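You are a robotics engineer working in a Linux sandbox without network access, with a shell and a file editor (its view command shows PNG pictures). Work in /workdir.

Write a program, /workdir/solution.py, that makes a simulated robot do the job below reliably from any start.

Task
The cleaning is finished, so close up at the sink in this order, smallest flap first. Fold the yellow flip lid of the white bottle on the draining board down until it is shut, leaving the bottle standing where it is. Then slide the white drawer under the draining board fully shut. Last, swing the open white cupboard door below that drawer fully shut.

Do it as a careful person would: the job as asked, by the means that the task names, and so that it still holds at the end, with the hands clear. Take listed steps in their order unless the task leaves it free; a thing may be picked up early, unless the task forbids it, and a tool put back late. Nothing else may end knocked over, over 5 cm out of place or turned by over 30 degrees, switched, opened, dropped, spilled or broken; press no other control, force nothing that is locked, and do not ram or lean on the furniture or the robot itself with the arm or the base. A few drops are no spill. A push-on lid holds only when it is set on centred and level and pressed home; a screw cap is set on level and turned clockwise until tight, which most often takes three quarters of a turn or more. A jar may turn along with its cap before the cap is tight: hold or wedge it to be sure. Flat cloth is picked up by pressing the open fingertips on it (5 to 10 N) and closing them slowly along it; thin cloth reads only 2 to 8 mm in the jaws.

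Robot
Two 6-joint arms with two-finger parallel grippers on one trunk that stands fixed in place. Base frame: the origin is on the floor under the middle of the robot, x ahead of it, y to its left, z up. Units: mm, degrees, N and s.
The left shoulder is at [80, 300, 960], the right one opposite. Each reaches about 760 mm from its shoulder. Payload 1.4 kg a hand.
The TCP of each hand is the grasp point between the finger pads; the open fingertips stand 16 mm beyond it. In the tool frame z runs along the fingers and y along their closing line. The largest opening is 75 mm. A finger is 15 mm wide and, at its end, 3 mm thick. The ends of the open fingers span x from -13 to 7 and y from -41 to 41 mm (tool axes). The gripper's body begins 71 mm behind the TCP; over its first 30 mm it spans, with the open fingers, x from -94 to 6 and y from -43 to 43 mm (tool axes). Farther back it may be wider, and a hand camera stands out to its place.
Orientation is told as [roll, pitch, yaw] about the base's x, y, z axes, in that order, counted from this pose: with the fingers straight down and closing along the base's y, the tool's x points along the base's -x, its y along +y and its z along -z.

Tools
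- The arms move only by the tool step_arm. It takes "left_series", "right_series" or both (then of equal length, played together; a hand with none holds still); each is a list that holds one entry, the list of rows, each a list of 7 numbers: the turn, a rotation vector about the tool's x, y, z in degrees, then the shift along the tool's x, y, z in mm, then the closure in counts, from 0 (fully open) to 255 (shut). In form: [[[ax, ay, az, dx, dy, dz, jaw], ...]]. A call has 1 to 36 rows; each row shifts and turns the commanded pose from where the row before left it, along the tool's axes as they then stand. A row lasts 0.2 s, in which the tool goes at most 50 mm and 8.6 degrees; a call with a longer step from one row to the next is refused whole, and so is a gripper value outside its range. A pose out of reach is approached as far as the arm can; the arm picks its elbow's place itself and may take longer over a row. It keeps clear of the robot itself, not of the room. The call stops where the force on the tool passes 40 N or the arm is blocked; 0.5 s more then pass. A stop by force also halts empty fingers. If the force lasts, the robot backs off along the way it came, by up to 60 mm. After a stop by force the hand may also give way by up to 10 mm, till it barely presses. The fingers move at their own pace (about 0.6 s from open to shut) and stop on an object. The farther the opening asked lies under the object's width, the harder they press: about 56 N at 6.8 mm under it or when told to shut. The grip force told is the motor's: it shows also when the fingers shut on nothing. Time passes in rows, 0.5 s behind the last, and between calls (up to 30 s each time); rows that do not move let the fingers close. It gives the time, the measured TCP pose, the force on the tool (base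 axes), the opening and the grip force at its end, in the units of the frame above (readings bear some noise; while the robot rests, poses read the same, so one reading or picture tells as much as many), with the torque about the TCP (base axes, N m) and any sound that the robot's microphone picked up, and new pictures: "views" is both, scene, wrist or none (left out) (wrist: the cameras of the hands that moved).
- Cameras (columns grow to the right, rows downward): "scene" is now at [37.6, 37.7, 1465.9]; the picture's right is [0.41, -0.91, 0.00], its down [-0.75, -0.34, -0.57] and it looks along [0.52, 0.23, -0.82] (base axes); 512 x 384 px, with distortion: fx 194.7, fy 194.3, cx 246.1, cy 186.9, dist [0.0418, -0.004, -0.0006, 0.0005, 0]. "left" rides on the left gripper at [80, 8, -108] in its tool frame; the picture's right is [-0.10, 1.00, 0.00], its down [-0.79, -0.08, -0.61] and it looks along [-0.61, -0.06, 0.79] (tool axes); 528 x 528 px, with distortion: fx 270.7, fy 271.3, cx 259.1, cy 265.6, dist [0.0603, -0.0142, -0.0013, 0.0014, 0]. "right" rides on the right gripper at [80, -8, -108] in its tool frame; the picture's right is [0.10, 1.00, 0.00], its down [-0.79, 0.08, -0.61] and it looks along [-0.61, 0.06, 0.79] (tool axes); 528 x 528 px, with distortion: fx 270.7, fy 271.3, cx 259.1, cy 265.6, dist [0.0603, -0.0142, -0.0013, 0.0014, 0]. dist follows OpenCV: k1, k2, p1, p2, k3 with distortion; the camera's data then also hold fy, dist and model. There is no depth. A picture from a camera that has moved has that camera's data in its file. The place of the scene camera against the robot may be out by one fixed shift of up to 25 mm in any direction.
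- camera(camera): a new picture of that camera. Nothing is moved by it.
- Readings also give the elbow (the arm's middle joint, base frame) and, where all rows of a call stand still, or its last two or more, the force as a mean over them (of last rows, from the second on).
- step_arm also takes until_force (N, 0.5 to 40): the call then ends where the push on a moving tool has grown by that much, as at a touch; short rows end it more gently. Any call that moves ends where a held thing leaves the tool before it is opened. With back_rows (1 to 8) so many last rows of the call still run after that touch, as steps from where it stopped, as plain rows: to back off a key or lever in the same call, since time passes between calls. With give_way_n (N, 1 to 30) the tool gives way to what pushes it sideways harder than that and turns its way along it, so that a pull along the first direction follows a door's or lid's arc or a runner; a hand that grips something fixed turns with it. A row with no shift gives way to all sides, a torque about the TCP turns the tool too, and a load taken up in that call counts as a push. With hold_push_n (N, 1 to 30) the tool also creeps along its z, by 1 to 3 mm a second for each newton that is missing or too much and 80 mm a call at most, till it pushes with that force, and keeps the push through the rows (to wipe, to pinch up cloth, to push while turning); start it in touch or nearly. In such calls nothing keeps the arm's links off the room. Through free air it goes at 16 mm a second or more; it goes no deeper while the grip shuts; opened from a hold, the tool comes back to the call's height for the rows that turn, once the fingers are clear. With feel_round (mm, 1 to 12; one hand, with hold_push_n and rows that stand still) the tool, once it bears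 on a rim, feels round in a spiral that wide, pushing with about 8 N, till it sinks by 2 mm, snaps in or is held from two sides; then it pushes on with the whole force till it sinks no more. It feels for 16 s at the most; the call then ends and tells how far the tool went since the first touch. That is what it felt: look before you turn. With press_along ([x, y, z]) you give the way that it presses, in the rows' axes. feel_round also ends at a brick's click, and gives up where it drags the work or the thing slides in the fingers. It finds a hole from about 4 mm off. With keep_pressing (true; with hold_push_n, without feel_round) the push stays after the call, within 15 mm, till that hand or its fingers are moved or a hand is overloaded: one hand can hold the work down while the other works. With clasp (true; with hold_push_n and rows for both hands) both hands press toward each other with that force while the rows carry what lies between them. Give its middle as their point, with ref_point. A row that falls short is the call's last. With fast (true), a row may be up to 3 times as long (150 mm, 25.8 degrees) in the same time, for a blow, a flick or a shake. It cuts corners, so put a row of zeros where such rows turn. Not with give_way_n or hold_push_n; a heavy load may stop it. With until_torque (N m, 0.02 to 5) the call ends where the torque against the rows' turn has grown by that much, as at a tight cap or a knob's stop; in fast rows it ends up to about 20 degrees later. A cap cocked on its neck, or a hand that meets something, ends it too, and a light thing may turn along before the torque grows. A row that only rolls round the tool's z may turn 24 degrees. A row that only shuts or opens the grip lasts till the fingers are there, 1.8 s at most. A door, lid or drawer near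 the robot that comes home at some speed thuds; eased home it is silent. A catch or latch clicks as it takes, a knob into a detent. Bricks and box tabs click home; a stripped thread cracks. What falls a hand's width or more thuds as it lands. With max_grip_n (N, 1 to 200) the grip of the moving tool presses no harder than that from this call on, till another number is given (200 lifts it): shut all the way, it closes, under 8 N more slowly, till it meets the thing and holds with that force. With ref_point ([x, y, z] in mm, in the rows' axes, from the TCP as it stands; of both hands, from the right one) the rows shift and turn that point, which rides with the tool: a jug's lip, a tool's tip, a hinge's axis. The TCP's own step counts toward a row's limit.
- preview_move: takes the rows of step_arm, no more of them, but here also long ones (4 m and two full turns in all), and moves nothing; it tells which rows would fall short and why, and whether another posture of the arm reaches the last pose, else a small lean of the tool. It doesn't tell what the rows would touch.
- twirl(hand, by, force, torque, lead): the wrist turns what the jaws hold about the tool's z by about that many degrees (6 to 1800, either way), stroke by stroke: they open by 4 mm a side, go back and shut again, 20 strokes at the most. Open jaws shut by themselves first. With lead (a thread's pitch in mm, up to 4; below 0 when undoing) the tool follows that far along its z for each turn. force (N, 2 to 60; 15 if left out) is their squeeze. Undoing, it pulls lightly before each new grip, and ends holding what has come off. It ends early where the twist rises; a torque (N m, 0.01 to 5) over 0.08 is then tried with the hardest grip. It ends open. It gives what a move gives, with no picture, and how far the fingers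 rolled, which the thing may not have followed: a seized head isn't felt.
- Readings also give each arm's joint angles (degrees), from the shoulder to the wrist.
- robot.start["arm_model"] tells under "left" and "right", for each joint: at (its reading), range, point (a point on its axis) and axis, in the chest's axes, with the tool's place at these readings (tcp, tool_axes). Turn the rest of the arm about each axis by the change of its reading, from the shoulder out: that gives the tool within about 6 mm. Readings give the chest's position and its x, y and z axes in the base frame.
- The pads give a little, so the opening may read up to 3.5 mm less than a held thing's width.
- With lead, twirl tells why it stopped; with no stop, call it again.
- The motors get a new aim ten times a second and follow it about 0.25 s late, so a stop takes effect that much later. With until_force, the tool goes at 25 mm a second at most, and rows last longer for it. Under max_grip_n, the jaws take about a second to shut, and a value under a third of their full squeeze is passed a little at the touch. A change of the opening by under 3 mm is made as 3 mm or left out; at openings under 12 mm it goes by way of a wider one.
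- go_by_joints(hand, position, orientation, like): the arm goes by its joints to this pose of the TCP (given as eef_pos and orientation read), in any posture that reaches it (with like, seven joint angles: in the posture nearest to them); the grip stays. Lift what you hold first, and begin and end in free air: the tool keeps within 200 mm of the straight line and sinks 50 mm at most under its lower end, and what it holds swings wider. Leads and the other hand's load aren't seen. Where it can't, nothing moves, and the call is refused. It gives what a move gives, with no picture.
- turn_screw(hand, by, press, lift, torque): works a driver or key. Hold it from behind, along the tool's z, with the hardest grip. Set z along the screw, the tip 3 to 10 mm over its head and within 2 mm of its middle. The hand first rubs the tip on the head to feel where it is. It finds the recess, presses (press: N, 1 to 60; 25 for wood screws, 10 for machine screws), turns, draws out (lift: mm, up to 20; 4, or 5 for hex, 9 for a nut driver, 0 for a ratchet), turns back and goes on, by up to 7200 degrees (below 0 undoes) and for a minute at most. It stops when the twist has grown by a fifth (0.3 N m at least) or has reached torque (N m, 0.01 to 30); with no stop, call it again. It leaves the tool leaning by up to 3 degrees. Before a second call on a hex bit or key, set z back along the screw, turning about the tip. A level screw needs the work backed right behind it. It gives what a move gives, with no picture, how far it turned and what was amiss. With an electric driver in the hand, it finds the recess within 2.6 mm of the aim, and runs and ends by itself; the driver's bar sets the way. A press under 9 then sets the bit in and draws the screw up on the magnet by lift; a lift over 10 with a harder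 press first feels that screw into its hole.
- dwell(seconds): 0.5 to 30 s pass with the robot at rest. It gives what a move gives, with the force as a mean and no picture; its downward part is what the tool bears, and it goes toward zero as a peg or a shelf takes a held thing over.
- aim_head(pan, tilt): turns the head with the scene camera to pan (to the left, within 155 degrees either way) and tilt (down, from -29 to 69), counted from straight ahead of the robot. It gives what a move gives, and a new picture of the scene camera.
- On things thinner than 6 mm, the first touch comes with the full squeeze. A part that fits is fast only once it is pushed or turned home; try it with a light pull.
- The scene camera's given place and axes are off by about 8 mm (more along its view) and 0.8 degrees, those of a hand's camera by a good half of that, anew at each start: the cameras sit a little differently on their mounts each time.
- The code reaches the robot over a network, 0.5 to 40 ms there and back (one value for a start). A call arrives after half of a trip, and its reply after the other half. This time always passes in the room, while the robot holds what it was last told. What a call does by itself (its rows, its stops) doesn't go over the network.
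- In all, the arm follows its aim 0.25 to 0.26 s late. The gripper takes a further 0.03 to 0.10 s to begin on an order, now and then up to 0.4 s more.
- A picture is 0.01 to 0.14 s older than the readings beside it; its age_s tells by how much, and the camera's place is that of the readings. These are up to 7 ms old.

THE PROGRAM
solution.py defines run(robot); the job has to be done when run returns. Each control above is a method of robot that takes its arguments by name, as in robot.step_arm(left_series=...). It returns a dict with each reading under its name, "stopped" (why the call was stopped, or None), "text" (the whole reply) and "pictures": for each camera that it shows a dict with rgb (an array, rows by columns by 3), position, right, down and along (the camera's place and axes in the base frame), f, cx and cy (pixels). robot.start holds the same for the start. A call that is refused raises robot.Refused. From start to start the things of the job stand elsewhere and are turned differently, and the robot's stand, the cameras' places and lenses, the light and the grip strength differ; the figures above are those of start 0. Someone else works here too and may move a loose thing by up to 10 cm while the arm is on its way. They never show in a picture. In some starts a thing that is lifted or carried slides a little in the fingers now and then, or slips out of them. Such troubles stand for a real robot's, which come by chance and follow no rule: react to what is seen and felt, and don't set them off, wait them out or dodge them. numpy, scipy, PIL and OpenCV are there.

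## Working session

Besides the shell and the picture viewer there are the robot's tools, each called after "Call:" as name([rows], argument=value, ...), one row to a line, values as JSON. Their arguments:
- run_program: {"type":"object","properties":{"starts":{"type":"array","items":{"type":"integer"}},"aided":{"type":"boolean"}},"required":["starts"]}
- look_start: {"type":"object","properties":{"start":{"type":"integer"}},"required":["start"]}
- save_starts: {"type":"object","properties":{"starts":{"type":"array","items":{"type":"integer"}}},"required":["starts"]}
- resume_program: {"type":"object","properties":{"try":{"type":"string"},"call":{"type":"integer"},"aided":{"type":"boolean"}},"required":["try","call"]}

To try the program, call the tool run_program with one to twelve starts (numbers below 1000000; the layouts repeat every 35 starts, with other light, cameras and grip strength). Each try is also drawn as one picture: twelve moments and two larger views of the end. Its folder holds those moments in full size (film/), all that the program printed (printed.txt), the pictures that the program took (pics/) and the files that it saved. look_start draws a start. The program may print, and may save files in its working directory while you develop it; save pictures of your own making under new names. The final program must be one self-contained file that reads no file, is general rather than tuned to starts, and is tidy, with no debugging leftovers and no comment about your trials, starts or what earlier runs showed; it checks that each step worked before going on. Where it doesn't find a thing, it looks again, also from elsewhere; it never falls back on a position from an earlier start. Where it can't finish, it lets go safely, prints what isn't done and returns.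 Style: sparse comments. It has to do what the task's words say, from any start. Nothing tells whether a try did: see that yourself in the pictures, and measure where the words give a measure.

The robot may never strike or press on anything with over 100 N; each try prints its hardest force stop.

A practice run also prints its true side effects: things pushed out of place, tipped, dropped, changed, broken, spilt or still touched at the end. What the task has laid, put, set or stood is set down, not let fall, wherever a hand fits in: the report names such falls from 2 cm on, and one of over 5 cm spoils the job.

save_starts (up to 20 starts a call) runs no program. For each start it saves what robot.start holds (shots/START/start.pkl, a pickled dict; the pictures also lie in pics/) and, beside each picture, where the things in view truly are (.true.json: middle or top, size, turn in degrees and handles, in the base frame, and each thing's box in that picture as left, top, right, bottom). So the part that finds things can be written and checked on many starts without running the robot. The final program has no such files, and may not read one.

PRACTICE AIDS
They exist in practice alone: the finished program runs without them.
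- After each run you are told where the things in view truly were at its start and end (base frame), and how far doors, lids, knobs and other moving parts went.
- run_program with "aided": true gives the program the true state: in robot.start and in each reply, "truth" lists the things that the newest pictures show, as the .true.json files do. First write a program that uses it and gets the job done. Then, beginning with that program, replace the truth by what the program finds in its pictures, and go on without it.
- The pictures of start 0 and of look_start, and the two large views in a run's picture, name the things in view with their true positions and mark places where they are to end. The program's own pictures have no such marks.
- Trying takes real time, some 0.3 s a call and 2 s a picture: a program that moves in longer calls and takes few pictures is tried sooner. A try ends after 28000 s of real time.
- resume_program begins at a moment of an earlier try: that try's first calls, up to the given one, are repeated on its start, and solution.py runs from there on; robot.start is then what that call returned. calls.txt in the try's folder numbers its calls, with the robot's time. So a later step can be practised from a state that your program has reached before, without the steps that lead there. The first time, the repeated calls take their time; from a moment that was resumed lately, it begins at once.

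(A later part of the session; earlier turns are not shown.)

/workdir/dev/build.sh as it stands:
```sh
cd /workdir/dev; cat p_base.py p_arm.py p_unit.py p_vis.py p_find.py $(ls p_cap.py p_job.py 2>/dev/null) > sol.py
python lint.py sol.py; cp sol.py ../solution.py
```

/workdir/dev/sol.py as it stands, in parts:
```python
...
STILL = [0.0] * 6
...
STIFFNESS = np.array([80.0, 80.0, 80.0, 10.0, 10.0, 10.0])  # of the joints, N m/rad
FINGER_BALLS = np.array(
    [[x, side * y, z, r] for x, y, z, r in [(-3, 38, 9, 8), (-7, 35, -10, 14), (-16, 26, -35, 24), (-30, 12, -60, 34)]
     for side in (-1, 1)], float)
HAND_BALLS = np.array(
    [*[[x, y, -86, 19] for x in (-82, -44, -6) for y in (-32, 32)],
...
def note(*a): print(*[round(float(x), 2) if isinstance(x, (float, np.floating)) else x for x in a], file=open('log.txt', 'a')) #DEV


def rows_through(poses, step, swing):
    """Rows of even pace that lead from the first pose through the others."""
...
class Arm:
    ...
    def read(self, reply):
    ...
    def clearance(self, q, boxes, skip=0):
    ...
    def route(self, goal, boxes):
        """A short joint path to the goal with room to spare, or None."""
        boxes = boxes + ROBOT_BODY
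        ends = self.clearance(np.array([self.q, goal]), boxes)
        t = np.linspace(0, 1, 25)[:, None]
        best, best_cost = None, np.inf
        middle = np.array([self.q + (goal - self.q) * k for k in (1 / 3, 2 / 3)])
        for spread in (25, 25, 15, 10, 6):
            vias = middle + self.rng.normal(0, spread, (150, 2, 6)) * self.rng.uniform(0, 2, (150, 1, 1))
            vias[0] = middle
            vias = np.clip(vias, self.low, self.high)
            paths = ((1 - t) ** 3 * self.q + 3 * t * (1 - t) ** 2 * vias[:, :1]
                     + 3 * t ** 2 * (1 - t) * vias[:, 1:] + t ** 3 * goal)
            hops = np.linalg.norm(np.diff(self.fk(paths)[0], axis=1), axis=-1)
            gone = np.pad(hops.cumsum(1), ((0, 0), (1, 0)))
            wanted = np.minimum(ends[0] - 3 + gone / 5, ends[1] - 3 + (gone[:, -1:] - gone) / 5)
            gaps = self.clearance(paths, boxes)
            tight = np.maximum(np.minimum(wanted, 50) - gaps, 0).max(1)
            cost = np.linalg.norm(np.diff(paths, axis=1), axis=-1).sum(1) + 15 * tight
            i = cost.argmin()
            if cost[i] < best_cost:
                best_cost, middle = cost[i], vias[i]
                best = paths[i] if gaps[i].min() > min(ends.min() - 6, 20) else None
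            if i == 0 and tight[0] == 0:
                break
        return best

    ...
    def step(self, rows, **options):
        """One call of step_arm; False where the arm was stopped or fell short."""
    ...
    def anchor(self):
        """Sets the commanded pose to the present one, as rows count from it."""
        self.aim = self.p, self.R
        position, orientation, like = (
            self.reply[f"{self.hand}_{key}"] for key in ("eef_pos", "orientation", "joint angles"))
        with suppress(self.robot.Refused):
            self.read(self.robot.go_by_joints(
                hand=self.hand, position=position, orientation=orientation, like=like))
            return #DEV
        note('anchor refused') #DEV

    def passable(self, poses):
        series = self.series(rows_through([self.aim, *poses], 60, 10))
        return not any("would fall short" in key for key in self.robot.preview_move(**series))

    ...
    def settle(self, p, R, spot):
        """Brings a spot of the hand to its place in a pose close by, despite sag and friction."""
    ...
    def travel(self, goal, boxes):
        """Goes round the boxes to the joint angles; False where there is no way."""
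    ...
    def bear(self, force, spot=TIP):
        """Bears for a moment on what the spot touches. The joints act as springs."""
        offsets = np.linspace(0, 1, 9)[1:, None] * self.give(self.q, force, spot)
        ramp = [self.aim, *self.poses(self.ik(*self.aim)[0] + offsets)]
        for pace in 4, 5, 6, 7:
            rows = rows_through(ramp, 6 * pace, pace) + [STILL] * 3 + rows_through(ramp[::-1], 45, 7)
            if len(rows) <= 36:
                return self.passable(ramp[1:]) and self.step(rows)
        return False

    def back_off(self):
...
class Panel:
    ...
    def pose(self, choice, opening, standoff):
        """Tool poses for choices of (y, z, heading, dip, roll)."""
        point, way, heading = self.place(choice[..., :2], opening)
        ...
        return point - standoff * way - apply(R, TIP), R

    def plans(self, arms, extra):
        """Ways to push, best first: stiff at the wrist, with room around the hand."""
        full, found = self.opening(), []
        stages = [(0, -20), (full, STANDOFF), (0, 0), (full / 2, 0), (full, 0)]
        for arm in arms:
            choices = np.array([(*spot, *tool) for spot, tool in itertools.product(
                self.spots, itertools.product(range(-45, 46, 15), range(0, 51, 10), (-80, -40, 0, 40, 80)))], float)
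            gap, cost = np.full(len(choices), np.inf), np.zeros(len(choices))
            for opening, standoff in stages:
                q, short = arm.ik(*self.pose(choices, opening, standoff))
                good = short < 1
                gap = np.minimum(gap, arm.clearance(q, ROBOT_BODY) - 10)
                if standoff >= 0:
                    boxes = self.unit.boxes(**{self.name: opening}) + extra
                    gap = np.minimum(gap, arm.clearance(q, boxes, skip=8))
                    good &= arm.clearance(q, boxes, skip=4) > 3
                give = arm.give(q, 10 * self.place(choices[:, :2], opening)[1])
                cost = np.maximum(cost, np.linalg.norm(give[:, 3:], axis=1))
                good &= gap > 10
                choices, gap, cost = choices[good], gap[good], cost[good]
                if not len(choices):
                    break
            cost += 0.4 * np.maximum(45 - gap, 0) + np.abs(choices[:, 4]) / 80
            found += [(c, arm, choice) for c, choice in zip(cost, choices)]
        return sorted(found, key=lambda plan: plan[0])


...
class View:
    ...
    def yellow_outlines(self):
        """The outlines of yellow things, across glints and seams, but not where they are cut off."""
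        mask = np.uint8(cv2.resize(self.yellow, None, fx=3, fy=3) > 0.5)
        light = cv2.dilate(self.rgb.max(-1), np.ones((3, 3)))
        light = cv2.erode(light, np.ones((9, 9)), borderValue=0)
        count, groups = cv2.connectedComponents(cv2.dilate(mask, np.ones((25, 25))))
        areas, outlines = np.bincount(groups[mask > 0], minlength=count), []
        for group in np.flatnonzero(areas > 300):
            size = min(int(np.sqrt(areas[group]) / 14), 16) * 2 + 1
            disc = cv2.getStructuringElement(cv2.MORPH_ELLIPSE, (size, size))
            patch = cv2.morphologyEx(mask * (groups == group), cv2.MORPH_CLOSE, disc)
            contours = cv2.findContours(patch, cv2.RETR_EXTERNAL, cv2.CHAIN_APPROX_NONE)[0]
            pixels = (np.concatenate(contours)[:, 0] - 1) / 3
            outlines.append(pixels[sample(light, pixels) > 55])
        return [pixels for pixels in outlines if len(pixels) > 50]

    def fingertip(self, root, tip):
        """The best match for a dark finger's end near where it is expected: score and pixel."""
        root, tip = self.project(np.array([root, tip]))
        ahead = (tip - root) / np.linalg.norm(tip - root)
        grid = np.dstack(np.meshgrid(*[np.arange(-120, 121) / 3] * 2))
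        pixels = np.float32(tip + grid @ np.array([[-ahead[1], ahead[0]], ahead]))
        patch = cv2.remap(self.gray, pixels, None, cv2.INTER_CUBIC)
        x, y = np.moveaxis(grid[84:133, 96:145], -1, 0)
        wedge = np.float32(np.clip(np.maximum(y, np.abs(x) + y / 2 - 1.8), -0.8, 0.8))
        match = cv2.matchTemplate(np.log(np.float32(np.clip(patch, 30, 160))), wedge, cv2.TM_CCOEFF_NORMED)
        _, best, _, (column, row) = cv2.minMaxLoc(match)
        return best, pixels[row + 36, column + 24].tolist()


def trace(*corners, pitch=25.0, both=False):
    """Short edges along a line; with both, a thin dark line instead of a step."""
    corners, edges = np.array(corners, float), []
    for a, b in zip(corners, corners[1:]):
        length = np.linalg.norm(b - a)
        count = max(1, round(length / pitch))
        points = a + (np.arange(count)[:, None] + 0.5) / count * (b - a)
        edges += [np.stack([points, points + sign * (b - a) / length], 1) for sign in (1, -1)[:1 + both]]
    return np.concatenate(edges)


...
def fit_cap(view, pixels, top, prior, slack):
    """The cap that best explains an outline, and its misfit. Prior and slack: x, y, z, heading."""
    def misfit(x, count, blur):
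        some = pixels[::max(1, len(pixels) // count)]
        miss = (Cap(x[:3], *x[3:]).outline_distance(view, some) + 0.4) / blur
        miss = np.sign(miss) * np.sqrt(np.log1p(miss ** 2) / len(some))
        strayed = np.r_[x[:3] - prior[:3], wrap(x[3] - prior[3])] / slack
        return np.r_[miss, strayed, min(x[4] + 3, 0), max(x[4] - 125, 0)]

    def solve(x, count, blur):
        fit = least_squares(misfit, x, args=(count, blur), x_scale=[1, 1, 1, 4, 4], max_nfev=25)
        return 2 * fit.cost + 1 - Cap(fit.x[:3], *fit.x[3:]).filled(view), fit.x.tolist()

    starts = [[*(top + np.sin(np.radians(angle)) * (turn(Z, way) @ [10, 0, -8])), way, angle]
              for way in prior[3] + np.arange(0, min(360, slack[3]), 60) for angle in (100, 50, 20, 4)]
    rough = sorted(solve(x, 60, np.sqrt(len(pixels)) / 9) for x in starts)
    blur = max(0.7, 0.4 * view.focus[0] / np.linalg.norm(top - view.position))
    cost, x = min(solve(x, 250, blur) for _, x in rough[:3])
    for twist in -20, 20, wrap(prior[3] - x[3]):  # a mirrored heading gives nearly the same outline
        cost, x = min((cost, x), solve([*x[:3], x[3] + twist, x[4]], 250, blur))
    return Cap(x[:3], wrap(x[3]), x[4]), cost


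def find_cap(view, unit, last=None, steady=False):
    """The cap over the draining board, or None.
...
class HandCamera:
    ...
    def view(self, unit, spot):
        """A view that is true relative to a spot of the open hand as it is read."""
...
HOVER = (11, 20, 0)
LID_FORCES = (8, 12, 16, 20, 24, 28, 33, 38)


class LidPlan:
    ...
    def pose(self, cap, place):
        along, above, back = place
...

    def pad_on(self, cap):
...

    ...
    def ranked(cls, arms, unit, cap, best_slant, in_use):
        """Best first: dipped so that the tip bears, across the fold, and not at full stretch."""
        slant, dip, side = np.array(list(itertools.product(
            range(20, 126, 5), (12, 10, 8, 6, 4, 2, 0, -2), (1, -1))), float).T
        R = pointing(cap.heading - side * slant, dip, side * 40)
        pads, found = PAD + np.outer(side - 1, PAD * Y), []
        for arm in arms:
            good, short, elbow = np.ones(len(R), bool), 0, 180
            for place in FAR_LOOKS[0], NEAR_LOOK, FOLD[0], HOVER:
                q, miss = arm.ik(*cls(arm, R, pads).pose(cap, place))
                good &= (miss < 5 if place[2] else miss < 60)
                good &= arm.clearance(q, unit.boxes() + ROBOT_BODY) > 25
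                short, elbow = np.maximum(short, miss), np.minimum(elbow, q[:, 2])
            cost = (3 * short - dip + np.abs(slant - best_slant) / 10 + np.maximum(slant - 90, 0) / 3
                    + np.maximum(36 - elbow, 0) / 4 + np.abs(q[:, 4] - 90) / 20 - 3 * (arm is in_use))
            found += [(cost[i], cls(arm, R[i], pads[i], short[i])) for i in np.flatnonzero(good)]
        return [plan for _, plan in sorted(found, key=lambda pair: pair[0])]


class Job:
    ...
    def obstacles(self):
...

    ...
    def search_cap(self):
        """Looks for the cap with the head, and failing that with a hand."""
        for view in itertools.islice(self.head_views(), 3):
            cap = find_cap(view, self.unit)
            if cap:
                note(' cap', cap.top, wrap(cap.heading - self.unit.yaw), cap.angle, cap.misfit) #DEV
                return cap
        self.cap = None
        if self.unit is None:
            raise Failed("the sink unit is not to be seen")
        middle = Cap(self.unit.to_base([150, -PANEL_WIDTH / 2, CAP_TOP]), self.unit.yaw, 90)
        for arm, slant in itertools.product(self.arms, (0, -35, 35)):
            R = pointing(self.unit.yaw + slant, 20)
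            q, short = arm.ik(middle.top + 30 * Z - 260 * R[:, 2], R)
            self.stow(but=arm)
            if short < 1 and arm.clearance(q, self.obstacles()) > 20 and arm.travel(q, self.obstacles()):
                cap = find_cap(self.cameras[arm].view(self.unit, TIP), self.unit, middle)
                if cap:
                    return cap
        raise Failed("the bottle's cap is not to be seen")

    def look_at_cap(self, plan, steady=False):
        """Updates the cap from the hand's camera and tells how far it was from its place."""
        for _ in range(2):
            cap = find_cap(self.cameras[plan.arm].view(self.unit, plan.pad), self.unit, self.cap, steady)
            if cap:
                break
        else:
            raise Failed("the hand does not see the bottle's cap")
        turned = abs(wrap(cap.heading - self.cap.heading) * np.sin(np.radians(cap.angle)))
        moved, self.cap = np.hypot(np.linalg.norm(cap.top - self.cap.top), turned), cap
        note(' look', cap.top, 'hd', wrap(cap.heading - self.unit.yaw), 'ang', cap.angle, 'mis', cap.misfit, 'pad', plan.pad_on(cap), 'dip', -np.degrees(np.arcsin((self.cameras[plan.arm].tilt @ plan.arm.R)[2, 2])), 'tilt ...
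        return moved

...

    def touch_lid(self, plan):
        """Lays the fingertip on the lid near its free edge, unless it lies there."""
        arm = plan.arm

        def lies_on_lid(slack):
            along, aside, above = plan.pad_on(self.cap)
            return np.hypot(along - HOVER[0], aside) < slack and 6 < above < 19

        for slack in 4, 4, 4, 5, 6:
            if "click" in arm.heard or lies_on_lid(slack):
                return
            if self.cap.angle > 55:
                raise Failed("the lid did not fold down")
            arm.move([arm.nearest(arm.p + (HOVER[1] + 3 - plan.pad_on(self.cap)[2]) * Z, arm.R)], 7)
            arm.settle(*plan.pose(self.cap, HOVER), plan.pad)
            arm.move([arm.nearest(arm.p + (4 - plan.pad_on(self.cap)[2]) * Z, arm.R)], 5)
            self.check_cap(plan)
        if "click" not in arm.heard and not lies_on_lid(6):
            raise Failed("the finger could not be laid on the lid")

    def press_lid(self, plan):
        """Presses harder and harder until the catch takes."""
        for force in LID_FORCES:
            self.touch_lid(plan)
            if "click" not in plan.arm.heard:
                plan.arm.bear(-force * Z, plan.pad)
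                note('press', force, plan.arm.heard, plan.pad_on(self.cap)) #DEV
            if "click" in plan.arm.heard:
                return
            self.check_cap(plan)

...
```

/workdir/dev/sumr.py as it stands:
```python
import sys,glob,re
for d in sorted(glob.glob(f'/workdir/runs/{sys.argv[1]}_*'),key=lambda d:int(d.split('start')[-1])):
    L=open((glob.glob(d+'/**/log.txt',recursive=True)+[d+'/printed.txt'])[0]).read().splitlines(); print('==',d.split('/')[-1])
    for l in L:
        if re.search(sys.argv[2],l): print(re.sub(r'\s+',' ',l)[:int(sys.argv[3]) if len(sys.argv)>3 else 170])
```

```bash
cd /workdir/dev; python - <<'E'
import re
def sub(f, pairs):
    s=open(f).read()
    for a,b in pairs:
        assert s.count(a)==1,(f,a,s.count(a))
        s=s.replace(a,b)
    open(f,'w').write(s)
sub('p_base.py',[('''FINGER_BALLS = np.array(
    [[x, side * y, z, r] for x, y, z, r in [(-3, 38, 9, 8), (-7, 35, -10, 14), (-16, 26, -35, 24), (-30, 12, -60, 34)]
     for side in (-1, 1)], float)''','''FINGER_BALLS = np.array(
    [[x, side * y, z, r]
     for x, y, z, r in [(-3, 38, 9, 8), (-7, 35, -10, 14), (-16, 26, -35, 24), (-30, 12, -60, 34)]
     for side in (-1, 1)], float)''')])
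sub('p_arm.py',[('''            vias = middle + self.rng.normal(0, spread, (150, 2, 6)) * self.rng.uniform(0, 2, (150, 1, 1))
''','''            scatter = self.rng.normal(0, spread, (150, 2, 6)) * self.rng.uniform(0, 2, (150, 1, 1))
            vias = middle + scatter
'''),
('''        for pace in 4, 5, 6, 7:
            rows = rows_through(ramp, 6 * pace, pace) + [STILL] * 3 + rows_through(ramp[::-1], 45, 7)
            if len(rows) <= 36:
                return self.passable(ramp[1:]) and self.step(rows)
        return False
''','''        pace = np.clip(np.linalg.norm(force) / 4 - 1, 4, 8)
        rows = rows_through(ramp, 6 * pace, pace) + [STILL] * 3 + rows_through(ramp[::-1], 45, 7)
        return len(rows) <= 36 and self.passable(ramp[1:]) and self.step(rows)
'''),
('''            return #DEV
        note('anchor refused') #DEV
''','''            return #DEV
        note('anchor refused') #DEV
'''),
])
sub('p_unit.py',[('''        for arm in arms:
            choices = np.array([(*spot, *tool) for spot, tool in itertools.product(
                self.spots, itertools.product(range(-45, 46, 15), range(0, 51, 10), (-80, -40, 0, 40, 80)))], float)
''','''        holds = list(itertools.product(range(-45, 46, 15), range(0, 51, 10), range(-80, 81, 40)))
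        for arm in arms:
            choices = np.array([(*spot, *hold) for spot in self.spots for hold in holds], float)
''')])
sub('p_vis.py',[('"""The outlines of yellow things, across glints and seams, but not where they are cut off."""','"""Outlines of yellow things, across glints and seams, but not where they are cut off."""'),
('''        patch = cv2.remap(self.gray, pixels, None, cv2.INTER_CUBIC)
''','''        patch = np.clip(cv2.remap(self.gray, pixels, None, cv2.INTER_CUBIC), 30, 160)
'''),
('np.log(np.float32(np.clip(patch, 30, 160))), wedge','np.log(np.float32(patch)), wedge')])
sub('p_find.py',[('''        edges += [np.stack([points, points + sign * (b - a) / length], 1) for sign in (1, -1)[:1 + both]]
''','''        for sign in (1, -1) if both else (1,):
            edges.append(np.stack([points, points + sign * (b - a) / length], 1))
''')])
sub('p_cap.py',[('''              for way in prior[3] + np.arange(0, min(360, slack[3]), 60) for angle in (100, 50, 20, 4)]''','''              for way in prior[3] + np.arange(0, min(360, slack[3]), 60)
              for angle in (100, 50, 20, 4)]''')])
sub('p_job.py',[('''            cost = (3 * short - dip + np.abs(slant - best_slant) / 10 + np.maximum(slant - 90, 0) / 3
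                    + np.maximum(36 - elbow, 0) / 4 + np.abs(q[:, 4] - 90) / 20 - 3 * (arm is in_use))
''','''            cost = (3 * short + np.maximum(36 - elbow, 0) / 4 + np.abs(q[:, 4] - 90) / 20
                    + np.abs(slant - best_slant) / 10 + np.maximum(slant - 90, 0) / 3
                    - dip - 3 * (arm is in_use))
'''),
('''            if short < 1 and arm.clearance(q, self.obstacles()) > 20 and arm.travel(q, self.obstacles()):
''','''            boxes = self.obstacles()
            if short < 1 and arm.clearance(q, boxes) > 20 and arm.travel(q, boxes):
'''),
('''            cap = find_cap(self.cameras[plan.arm].view(self.unit, plan.pad), self.unit, self.cap, steady)
''','''            view = self.cameras[plan.arm].view(self.unit, plan.pad)
            cap = find_cap(view, self.unit, self.cap, steady)
'''),
('''LID_FORCES = (8, 12, 16, 20, 24, 28, 33, 38)
''','''PRESSES = [(8, 11), (12, 11), (16, 11), (20, 11), (24, 13), (28, 14), (33, 14), (38, 14)]  # N, along
'''),
('''    def touch_lid(self, plan):
        """Lays the fingertip on the lid near its free edge, unless it lies there."""
        arm = plan.arm

        def lies_on_lid(slack):
            along, aside, above = plan.pad_on(self.cap)
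            return np.hypot(along - HOVER[0], aside) < slack and 6 < above < 19

        for slack in 4, 4, 4, 5, 6:
''','''    def touch_lid(self, plan, spot, afresh):
        """Lays the fingertip on the lid, that far toward its free edge, unless it lies there."""
        arm = plan.arm

        def lies_on_lid(slack):
            along, aside, above = plan.pad_on(self.cap)
            return np.hypot(along - spot, aside) < slack and 6 < above < 19

        for slack in 0 if afresh else 4, 4, 4, 5, 6:
'''),
('''arm.settle(*plan.pose(self.cap, HOVER), plan.pad)''','''arm.settle(*plan.pose(self.cap, (spot, *HOVER[1:])), plan.pad)'''),
('''        for force in LID_FORCES:
            self.touch_lid(plan)
            if "click" not in plan.arm.heard:
                plan.arm.bear(-force * Z, plan.pad)
''','''        smooth = True
        for force, spot in PRESSES:
            self.touch_lid(plan, spot, afresh=not smooth)
            if "click" not in plan.arm.heard:
                smooth = plan.arm.bear(-force * Z, plan.pad)
'''),
])
E
sh build.sh;  grep -v '#DEV' sol.py | awk 'length>100 {print NR": "length": "$0}'
```

```text
760: 101: PRESSES = [(8, 11), (12, 11), (16, 11), (20, 11), (24, 13), (28, 14), (33, 14), (38, 14)]  # N, along
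```

```bash
cd /workdir/dev; python - <<'E'
s=open('p_job.py').read()
s=s.replace('''PRESSES = [(8, 11), (12, 11), (16, 11), (20, 11), (24, 13), (28, 14), (33, 14), (38, 14)]  # N, along
''','''# Presses on the lid as (force in N, place along the fold).
PRESSES = [(8, 11), (12, 11), (16, 11), (20, 11), (24, 13), (28, 14), (33, 14), (38, 14)]
''')
open('p_job.py','w').write(s)
E
sh build.sh
```

```text
(no output)
```

Call:
run_program(starts=[94,10,39,8,60,115], aided=true)

```text
start 94: the program ran to its end; ended at 145 s after 82 calls; force stops 0; side effects: none; picture: runs/025_start94/film.png
truly, at the start (base frame, mm): cream cleaner flip lid middle [776.0, -171.0, 1085.0], turned to 100.0 degrees (shut 0.0, open 150.0); sink drawer middle [737.0, -154.0, 734.0], slid to 60.0 (shut 0.0, open 334.0); sink left door middle [629.0, -33.0, 390.0], turned to 20.0 degrees (shut 0.0, open 95.0); dish brush middle [712.0, -270.0, 724.0], turned 135.0 degrees; sink middle door middle [385.0, -375.0, 467.0], turned to 0.0 degrees (shut 0.0, open 95.0); cream cleaner middle [795.0, -152.0, 962.0], turned 135.0 degrees
truly, at the end (base frame, mm): cream cleaner flip lid middle [797.0, -150.0, 1070.0], turned to -0.0 degrees (shut 0.0, open 150.0); sink drawer middle [779.0, -196.0, 734.0], slid to 0.0 (shut 0.0, open 334.0); sink left door middle [671.0, -89.0, 390.0], turned to -0.0 degrees (shut 0.0, open 95.0); tap spout middle [465.0, -784.0, 1055.0], turned to 0.0 degrees (shut -65.0, open 15.0)
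truly, parts that move: cream cleaner flip lid turns from 0 (shut) to 150 (open) degrees: 100 at the start, -0 to 100 on the way, -0 at the end; sink drawer slides from 0 (shut) to 334 (open) mm: 60 at the start, -0 to 60 on the way, 0 at the end; sink left door turns from 0 (shut) to 95 (open) degrees: 20 at the start, 0 to 20 on the way, -0 at the end; sink middle door turns from 0 (shut) to 95 (open) degrees: 0 at the start, 0 to 0 on the way, 0 at the end; tap spout turns from -65 (shut) to 15 (open) degrees: 0 at the start, 0 to 0 on the way, 0 at the end; bike cleaner trigger turns from 0 (shut) to 22 (open) degrees: -0 at the start, -0 to -0 on the way, -0 at the end; chain oil button slides from 0 (shut) to 4 (open) mm: -0 at the start, -0 to -0 on the way, -0 at the end; glass cleaner trigger turns from 0 (shut) to 22 (open) degrees: -0 at the start, -0 to -0 on the way, -0 at the end
The lid, the drawer and the door are shut.

start 10: the program ran to its end; ended at 138 s after 78 calls; force stops 0; side effects: none; picture: runs/025_start10/film.png
truly, at the start (base frame, mm): cream cleaner flip lid middle [761.0, -115.0, 1085.0], turned to 100.0 degrees (shut 0.0, open 150.0); sink drawer middle [666.0, -154.0, 734.0], slid to 60.0 (shut 0.0, open 334.0); sink left door middle [558.0, -33.0, 390.0], turned to 20.0 degrees (shut 0.0, open 95.0); dish brush middle [642.0, -270.0, 724.0], turned 135.0 degrees; chain oil middle [781.0, -435.0, 970.0], turned -145.0 degrees; sink middle door middle [314.0, -375.0, 467.0], turned to 0.0 degrees (shut 0.0, open 95.0); cream cleaner middle [781.0, -96.0, 962.0], turned 135.0 degrees
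truly, at the end (base frame, mm): cream cleaner flip lid middle [781.0, -96.0, 1069.0], turned to -0.0 degrees (shut 0.0, open 150.0); sink drawer middle [709.0, -196.0, 734.0], slid to 0.0 (shut 0.0, open 334.0); sink left door middle [600.0, -89.0, 390.0], turned to 0.0 degrees (shut 0.0, open 95.0); tap spout middle [394.0, -784.0, 1055.0], turned to 0.0 degrees (shut -65.0, open 15.0); hot tap middle [502.0, -762.0, 915.0], turned to -0.0 degrees (shut 0.0, open 120.0); cold tap middle [416.0, -848.0, 915.0], turned to 0.0 degrees (shut 0.0, open 120.0)
truly, parts that move: cream cleaner flip lid turns from 0 (shut) to 150 (open) degrees: 100 at the start, -0 to 100 on the way, -0 at the end; sink drawer slides from 0 (shut) to 334 (open) mm: 60 at the start, -0 to 60 on the way, 0 at the end; sink left door turns from 0 (shut) to 95 (open) degrees: 20 at the start, 0 to 20 on the way, 0 at the end; sink middle door turns from 0 (shut) to 95 (open) degrees: 0 at the start, 0 to 0 on the way, 0 at the end; tap spout turns from -65 (shut) to 15 (open) degrees: 0 at the start, 0 to 0 on the way, 0 at the end; cold tap turns from 0 (shut) to 120 (open) degrees: 0 at the start, 0 to 0 on the way, 0 at the end; hot tap turns from 0 (shut) to 120 (open) degrees: -0 at the start, -0 to -0 on the way, -0 at the end; bike cleaner trigger turns from 0 (shut) to 22 (open) degrees: -0 at the start, -0 to -0 on the way, -0 at the end
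The lid, the drawer and the door are shut.

start 39: the program ran to its end; ended at 116 s after 63 calls; force stops 0; side effects: none; picture: runs/025_start39/film.png
truly, at the start (base frame, mm): cream cleaner flip lid middle [634.0, 455.0, 1085.0], turned to 100.0 degrees (shut 0.0, open 150.0); sink drawer middle [578.0, 313.0, 734.0], slid to 60.0 (shut 0.0, open 334.0); sink left door middle [457.0, 204.0, 390.0], turned to 20.0 degrees (shut 0.0, open 95.0); sink plug middle [433.0, 338.0, 719.0], turned -135.0 degrees; cream cleaner middle [615.0, 474.0, 962.0], turned -135.0 degrees; dish brush middle [695.0, 288.0, 724.0], turned -135.0 degrees; glass cleaner trigger middle [666.0, 605.0, 1016.0], turned to -0.0 degrees (shut 0.0, open 22.0); glass cleaner middle [691.0, 622.0, 961.0], turned -55.0 degrees
truly, at the end (base frame, mm): cream cleaner flip lid middle [615.0, 474.0, 1069.0], turned to -0.0 degrees (shut 0.0, open 150.0); sink drawer middle [620.0, 355.0, 734.0], slid to 0.0 (shut 0.0, open 334.0); sink left door middle [513.0, 247.0, 390.0], turned to 0.0 degrees (shut 0.0, open 95.0); descaler spray middle [193.0, 802.0, 1000.0], turned -55.0 degrees; dresser right drawer middle [273.0, 710.0, 750.0], slid to 0.0 (shut 0.0, open 322.0); cream cleaner middle [615.0, 474.0, 962.0], turned -135.0 degrees
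truly, parts that move: cream cleaner flip lid turns from 0 (shut) to 150 (open) degrees: 100 at the start, -0 to 100 on the way, -0 at the end; sink drawer slides from 0 (shut) to 334 (open) mm: 60 at the start, -0 to 60 on the way, 0 at the end; sink left door turns from 0 (shut) to 95 (open) degrees: 20 at the start, 0 to 20 on the way, 0 at the end; glass cleaner trigger turns from 0 (shut) to 22 (open) degrees: -0 at the start, -0 to -0 on the way, -0 at the end; descaler spray trigger turns from 0 (shut) to 22 (open) degrees: -0 at the start, -0 to -0 on the way, -0 at the end; dresser right drawer slides from 0 (shut) to 322 (open) mm: 0 at the start, 0 to 0 on the way, 0 at the end; bike cleaner trigger turns from 0 (shut) to 22 (open) degrees: -0 at the start, -0 to -0 on the way, -0 at the end; chain oil button slides from 0 (shut) to 4 (open) mm: -0 at the start, -0 to -0 on the way, -0 at the end
The lid, the drawer and the door are shut.

start 8: the program ran to its end; ended at 120 s after 66 calls; force stops 0; side effects: none; picture: runs/025_start8/film.png
truly, at the start (base frame, mm): cream cleaner flip lid middle [481.0, 513.0, 1085.0], turned to 100.0 degrees (shut 0.0, open 150.0); sink drawer middle [472.0, 419.0, 734.0], slid to 60.0 (shut 0.0, open 334.0); sink left door middle [351.0, 311.0, 390.0], turned to 20.0 degrees (shut 0.0, open 95.0); sink plug middle [327.0, 444.0, 719.0], turned -135.0 degrees; dish brush middle [589.0, 394.0, 724.0], turned -135.0 degrees; bike cleaner middle [640.0, 606.0, 1001.0], turned -55.0 degrees; glass cleaner middle [538.0, 681.0, 961.0], turned -55.0 degrees; bike cleaner trigger middle [615.0, 589.0, 1096.0], turned to -0.0 degrees (shut 0.0, open 22.0); chain oil middle [753.0, 534.0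, 970.0], turned -55.0 degrees
truly, at the end (base frame, mm): cream cleaner flip lid middle [461.0, 533.0, 1069.0], turned to -0.0 degrees (shut 0.0, open 150.0); sink drawer middle [514.0, 461.0, 734.0], slid to 0.0 (shut 0.0, open 334.0); sink left door middle [407.0, 353.0, 390.0], turned to 0.0 degrees (shut 0.0, open 95.0); cream cleaner middle [462.0, 532.0, 962.0], turned -135.0 degrees; glass cleaner trigger middle [513.0, 663.0, 1016.0], turned to -0.0 degrees (shut 0.0, open 22.0); dresser right drawer middle [167.0, 816.0, 750.0], slid to 0.0 (shut 0.0, open 322.0); descaler spray trigger middle [62.0, 891.0, 1062.0], turned to -0.0 degrees (shut 0.0, open 22.0); glass cleaner middle [538.0, 681.0, 961.0], turned -55.0 degrees; descaler spray middle [87.0, 908.0, 1000.0], turned -55.0 degrees; steel pot lid middle [407.0, 866.0, 911.0], turned -135.0 degrees
truly, parts that move: cream cleaner flip lid turns from 0 (shut) to 150 (open) degrees: 100 at the start, -0 to 100 on the way, -0 at the end; sink drawer slides from 0 (shut) to 334 (open) mm: 60 at the start, 0 to 60 on the way, 0 at the end; sink left door turns from 0 (shut) to 95 (open) degrees: 20 at the start, 0 to 20 on the way, 0 at the end; bike cleaner trigger turns from 0 (shut) to 22 (open) degrees: -0 at the start, -0 to -0 on the way, -0 at the end; dresser right drawer slides from 0 (shut) to 322 (open) mm: 0 at the start, 0 to 0 on the way, 0 at the end; descaler spray trigger turns from 0 (shut) to 22 (open) degrees: -0 at the start, -0 to -0 on the way, -0 at the end; glass cleaner trigger turns from 0 (shut) to 22 (open) degrees: -0 at the start, -0 to -0 on the way, -0 at the end; chain oil button slides from 0 (shut) to 4 (open) mm: -0 at the start, -0 to -0 on the way, -0 at the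 end
The lid, the drawer and the door are shut.

start 60: the program ran to its end; ended at 131 s after 73 calls; force stops 0; side effects: none; picture: runs/025_start60/film.png
truly, at the start (base frame, mm): cream cleaner flip lid middle [773.0, 223.0, 1085.0], turned to 100.0 degrees (shut 0.0, open 150.0); sink drawer middle [780.0, 163.0, 734.0], slid to 60.0 (shut 0.0, open 334.0); sink left door middle [618.0, 171.0, 390.0], turned to 20.0 degrees (shut 0.0, open 95.0); cream cleaner middle [773.0, 250.0, 962.0], turned -180.0 degrees
truly, at the end (base frame, mm): cream cleaner flip lid middle [773.0, 250.0, 1069.0], turned to -0.0 degrees (shut 0.0, open 150.0); sink drawer middle [840.0, 163.0, 734.0], slid to 0.0 (shut 0.0, open 334.0); sink left door middle [687.0, 162.0, 390.0], turned to 0.0 degrees (shut 0.0, open 95.0)
truly, parts that move: cream cleaner flip lid turns from 0 (shut) to 150 (open) degrees: 100 at the start, -0 to 100 on the way, -0 at the end; sink drawer slides from 0 (shut) to 334 (open) mm: 60 at the start, -0 to 60 on the way, 0 at the end; sink left door turns from 0 (shut) to 95 (open) degrees: 20 at the start, 0 to 20 on the way, 0 at the end; bike cleaner trigger turns from 0 (shut) to 22 (open) degrees: -0 at the start, -0 to -0 on the way, -0 at the end; glass cleaner trigger turns from 0 (shut) to 22 (open) degrees: -0 at the start, -0 to -0 on the way, -0 at the end; chain oil button slides from 0 (shut) to 4 (open) mm: -0 at the start, -0 to -0 on the way, -0 at the end; sink middle door turns from 0 (shut) to 95 (open) degrees: 0 at the start, 0 to 0 on the way, 0 at the end
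The lid, the drawer and the door are shut.

start 115: the program ran to its end; ended at 124 s after 64 calls; force stops 0; side effects: none; picture: runs/025_start115/film.png
truly, at the start (base frame, mm): cream cleaner flip lid middle [761.0, -115.0, 1085.0], turned to 100.0 degrees (shut 0.0, open 150.0); sink drawer middle [666.0, -154.0, 734.0], slid to 60.0 (shut 0.0, open 334.0); sink left door middle [558.0, -33.0, 390.0], turned to 20.0 degrees (shut 0.0, open 95.0); dish brush middle [642.0, -270.0, 724.0], turned 135.0 degrees; chain oil middle [781.0, -435.0, 970.0], turned -145.0 degrees; sink middle door middle [314.0, -375.0, 467.0], turned to 0.0 degrees (shut 0.0, open 95.0); cream cleaner middle [781.0, -96.0, 962.0], turned 135.0 degrees; sink plug middle [691.0, -9.0, 719.0], turned 135.0 degrees
truly, at the end (base frame, mm): cream cleaner flip lid middle [781.0, -96.0, 1069.0], turned to -0.0 degrees (shut 0.0, open 150.0); sink drawer middle [709.0, -196.0, 734.0], slid to 0.0 (shut 0.0, open 334.0); sink left door middle [600.0, -89.0, 390.0], turned to 0.0 degrees (shut 0.0, open 95.0); tap spout middle [394.0, -784.0, 1055.0], turned to 0.0 degrees (shut -65.0, open 15.0); hot tap middle [502.0, -762.0, 915.0], turned to -0.0 degrees (shut 0.0, open 120.0); cold tap middle [416.0, -848.0, 915.0], turned to 0.0 degrees (shut 0.0, open 120.0)
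truly, parts that move: cream cleaner flip lid turns from 0 (shut) to 150 (open) degrees: 100 at the start, -0 to 100 on the way, -0 at the end; sink drawer slides from 0 (shut) to 334 (open) mm: 60 at the start, 0 to 60 on the way, 0 at the end; sink left door turns from 0 (shut) to 95 (open) degrees: 20 at the start, 0 to 20 on the way, 0 at the end; sink middle door turns from 0 (shut) to 95 (open) degrees: 0 at the start, 0 to 0 on the way, 0 at the end; tap spout turns from -65 (shut) to 15 (open) degrees: 0 at the start, 0 to 0 on the way, 0 at the end; cold tap turns from 0 (shut) to 120 (open) degrees: 0 at the start, 0 to 0 on the way, 0 at the end; hot tap turns from 0 (shut) to 120 (open) degrees: -0 at the start, -0 to -0 on the way, -0 at the end; bike cleaner trigger turns from 0 (shut) to 22 (open) degrees: -0 at the start, -0 to -0 on the way, -0 at the end
The lid, the drawer and the door are shut.
```

```bash
cd /workdir; python dev/sumr.py 025 'press|plan|Setback|blocked' 75; grep -E 'press|look|settle' runs/025_start94/log.txt | cut -c1-200 | tail -32
```

```text
== 025_start8
plan left slant -80.0 dip 12.0 0.0
plan left slant -80.0 dip 12.0 0.0
press 8 [11.2 -0.8 13.1]
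press 12 [10.3 -0.9 13.6]
press 16 [11.3 -1.2 12.9]
press 20 [12. -1.7 13.1]
press 24 click [ 9.5 -1.7 10.4]
== 025_start10
plan right slant -45.0 dip 8.0 0.0
plan right slant -45.0 dip 2.0 0.0
plan right slant -45.0 dip 6.0 0.0
press 8 [13.6 0.3 15.4]
press 12 [10.3 -1.9 15.4]
press 16 [11.1 -2.7 15.6]
 step 25 stopped in row 17 (right hand): the arm was blocked (hand on somet
press 20 [ 6.2 -1.9 16.4]
 step 25 stopped in row 14 (right hand): the arm was blocked (hand on somet
press 24 click [10.5 -0.6 14.1]
== 025_start39
plan left slant -85.0 dip 12.0 0.0
plan left slant -85.0 dip 12.0 0.0
press 8 [12.1 -1.3 12.7]
press 12 [11.3 -1.4 12.8]
press 16 [12.7 -2.3 13. ]
press 20 click [13.4 -2.5 10.5]
== 025_start60
plan left slant -90.0 dip 12.0 0.0
plan left slant -95.0 dip 12.0 0.0
press 8 [14.1 -1.1 12.8]
press 12 [15.4 -0.4 13.9]
press 16 [10.1 -0.8 13.5]
press 20 [12.7 -0.9 13.3]
 step 23 stopped in row 14 (left hand): the arm was blocked (hand on someth
press 24 click [11.2 -7.1 10.7]
== 025_start94
plan right slant -55.0 dip -2.0 0.7
plan right slant -55.0 dip 4.0 0.0
press 8 [11.2 1.8 14. ]
press 12 [11.8 1.7 15.3]
press 16 [11.7 2.5 14.6]
 step 25 stopped in row 16 (right hand): the arm was blocked (hand on somet
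press 20 [ 8.4 -3.1 14.2]
 step 25 stopped in row 13 (right hand): the arm was blocked (hand on somet
press 24 click [17.5 -1.1 12.5]
== 025_start115
plan right slant -55.0 dip 12.0 0.0
plan right slant -50.0 dip 6.0 0.0
press 8 [11.8 -1.1 15.8]
press 12 [12.2 -1.2 16.2]
press 16 [12. -1.9 16.1]
 step 25 stopped in row 17 (right hand): the arm was blocked (hand on somet
press 20 click [10.3 -3.4 13.9]
 look [ 811.2 -148.2 1047.4] hd 89.39 ang 100.01 mis 0.37 pad [-107.3  112.1   40.8] dip -3.99 tilt [-2.6 -0.9  3.7] [100.0, 60.0, 20.0, [795.0, -152.0, 962.0]]
 look [ 809.4 -149.9 1047.6] hd 89.38 ang 99.68 mis 0.36 pad [-78.7  38.6  34.6] dip 1.09 tilt [-2.9 -0.9  3.3] [100.0, 60.0, 20.0, [795.0, -152.0, 962.0]]
     settle [ 2.9 -1.6 -5.1]
     settle [-0.5 -0.   0.5]
 look [ 808.9 -149.7 1048.1] hd 89.34 ang 99.52 mis 0.39 pad [-53.3  -0.   26.3] dip 1.16 tilt [-2.9 -1.   3.2] [100.0, 60.0, 20.0, [795.0, -152.0, 962.0]]
 look [ 807.5 -146.9 1047.3] hd 91.04 ang 29.37 mis 0.88 pad [ 1.9 -3.3 25.5] dip 0.8 tilt [-2.6 -0.9  3.4] [28.9, 60.0, 20.0, [795.0, -152.0, 962.0]]
     settle [-0.1  3.1 -4.7]
     settle [ 0.8 -0.6  0.1]
 look [ 808.1 -148.5 1047.1] hd 89.85 ang 7.67 mis 0.85 pad [10.5  2.5 14.5] dip 0.28 tilt [-2.8 -0.8  3.3] [5.2, 60.0, 20.0, [795.0, -152.0, 962.0]]
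press 8  [11.2  1.8 14. ]
 look [ 808.  -148.3 1046.4] hd 89.18 ang 8.61 mis 0.89 pad [11.1  1.9 15.2] dip -0.26 tilt [-2.8 -0.9  3.3] [5.2, 60.0, 20.0, [795.0, -152.0, 962.0]]
press 12  [11.8  1.7 15.3]
 look [ 809.5 -148.2 1047.3] hd 89.32 ang 7.59 mis 1.04 pad [10.7  2.7 14.1] dip -1.14 tilt [-2.9 -0.8  3.4] [5.2, 60.0, 20.0, [796.0, -152.0, 962.0]]
press 16  [11.7  2.5 14.6]
 look [ 810.7 -147.5 1048. ] hd 89.95 ang 6.67 mis 1.02 pad [10.4  2.8 13.7] dip -1.29 tilt [-2.8 -0.8  3.4] [5.2, 60.0, 20.0, [796.0, -151.0, 962.0]]
press 20  [ 8.4 -3.1 14.2]
 look [ 813.  -141.7 1048.9] hd 90.56 ang 5.28 mis 1.56 pad [ 2.9 -5.  12.8] dip -2.76 tilt [-2.7 -0.9  3.3] [5.2, 60.0, 20.0, [798.0, -149.0, 962.0]]
     settle [ 0.2  3.5 -1.7]
     settle [-0.8 -1.   5.3]
     settle [-0.4 -0.7  3.2]
 look [ 811.6 -147.7 1048.1] hd 89.87 ang 7.36 mis 1.08 pad [15.6  4.6 14.8] dip 0.29 tilt [-2.8 -0.9  3.4] [5.3, 60.0, 20.0, [796.0, -152.0, 962.0]]
     settle [ 0.1 -3.5  3.3]
     settle [-0.1  1.   3.7]
 look [ 810.7 -149.  1048.1] hd 90.07 ang 6.98 mis 0.89 pad [12.8  2.4 14.2] dip 0.53 tilt [-2.8 -0.8  3.3] [5.3, 60.0, 20.0, [796.0, -152.0, 962.0]]
press 24 click [17.5 -1.1 12.5]
 look [ 809.8 -146.3 1048.6] hd 90.54 ang -0.33 mis 0.33 pad [-59.8 103.9  26.2] dip 0.19 tilt [-2.6 -0.7  3.6] [-0.0, 60.0, 20.0, [796.0, -151.0, 962.0]]
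```

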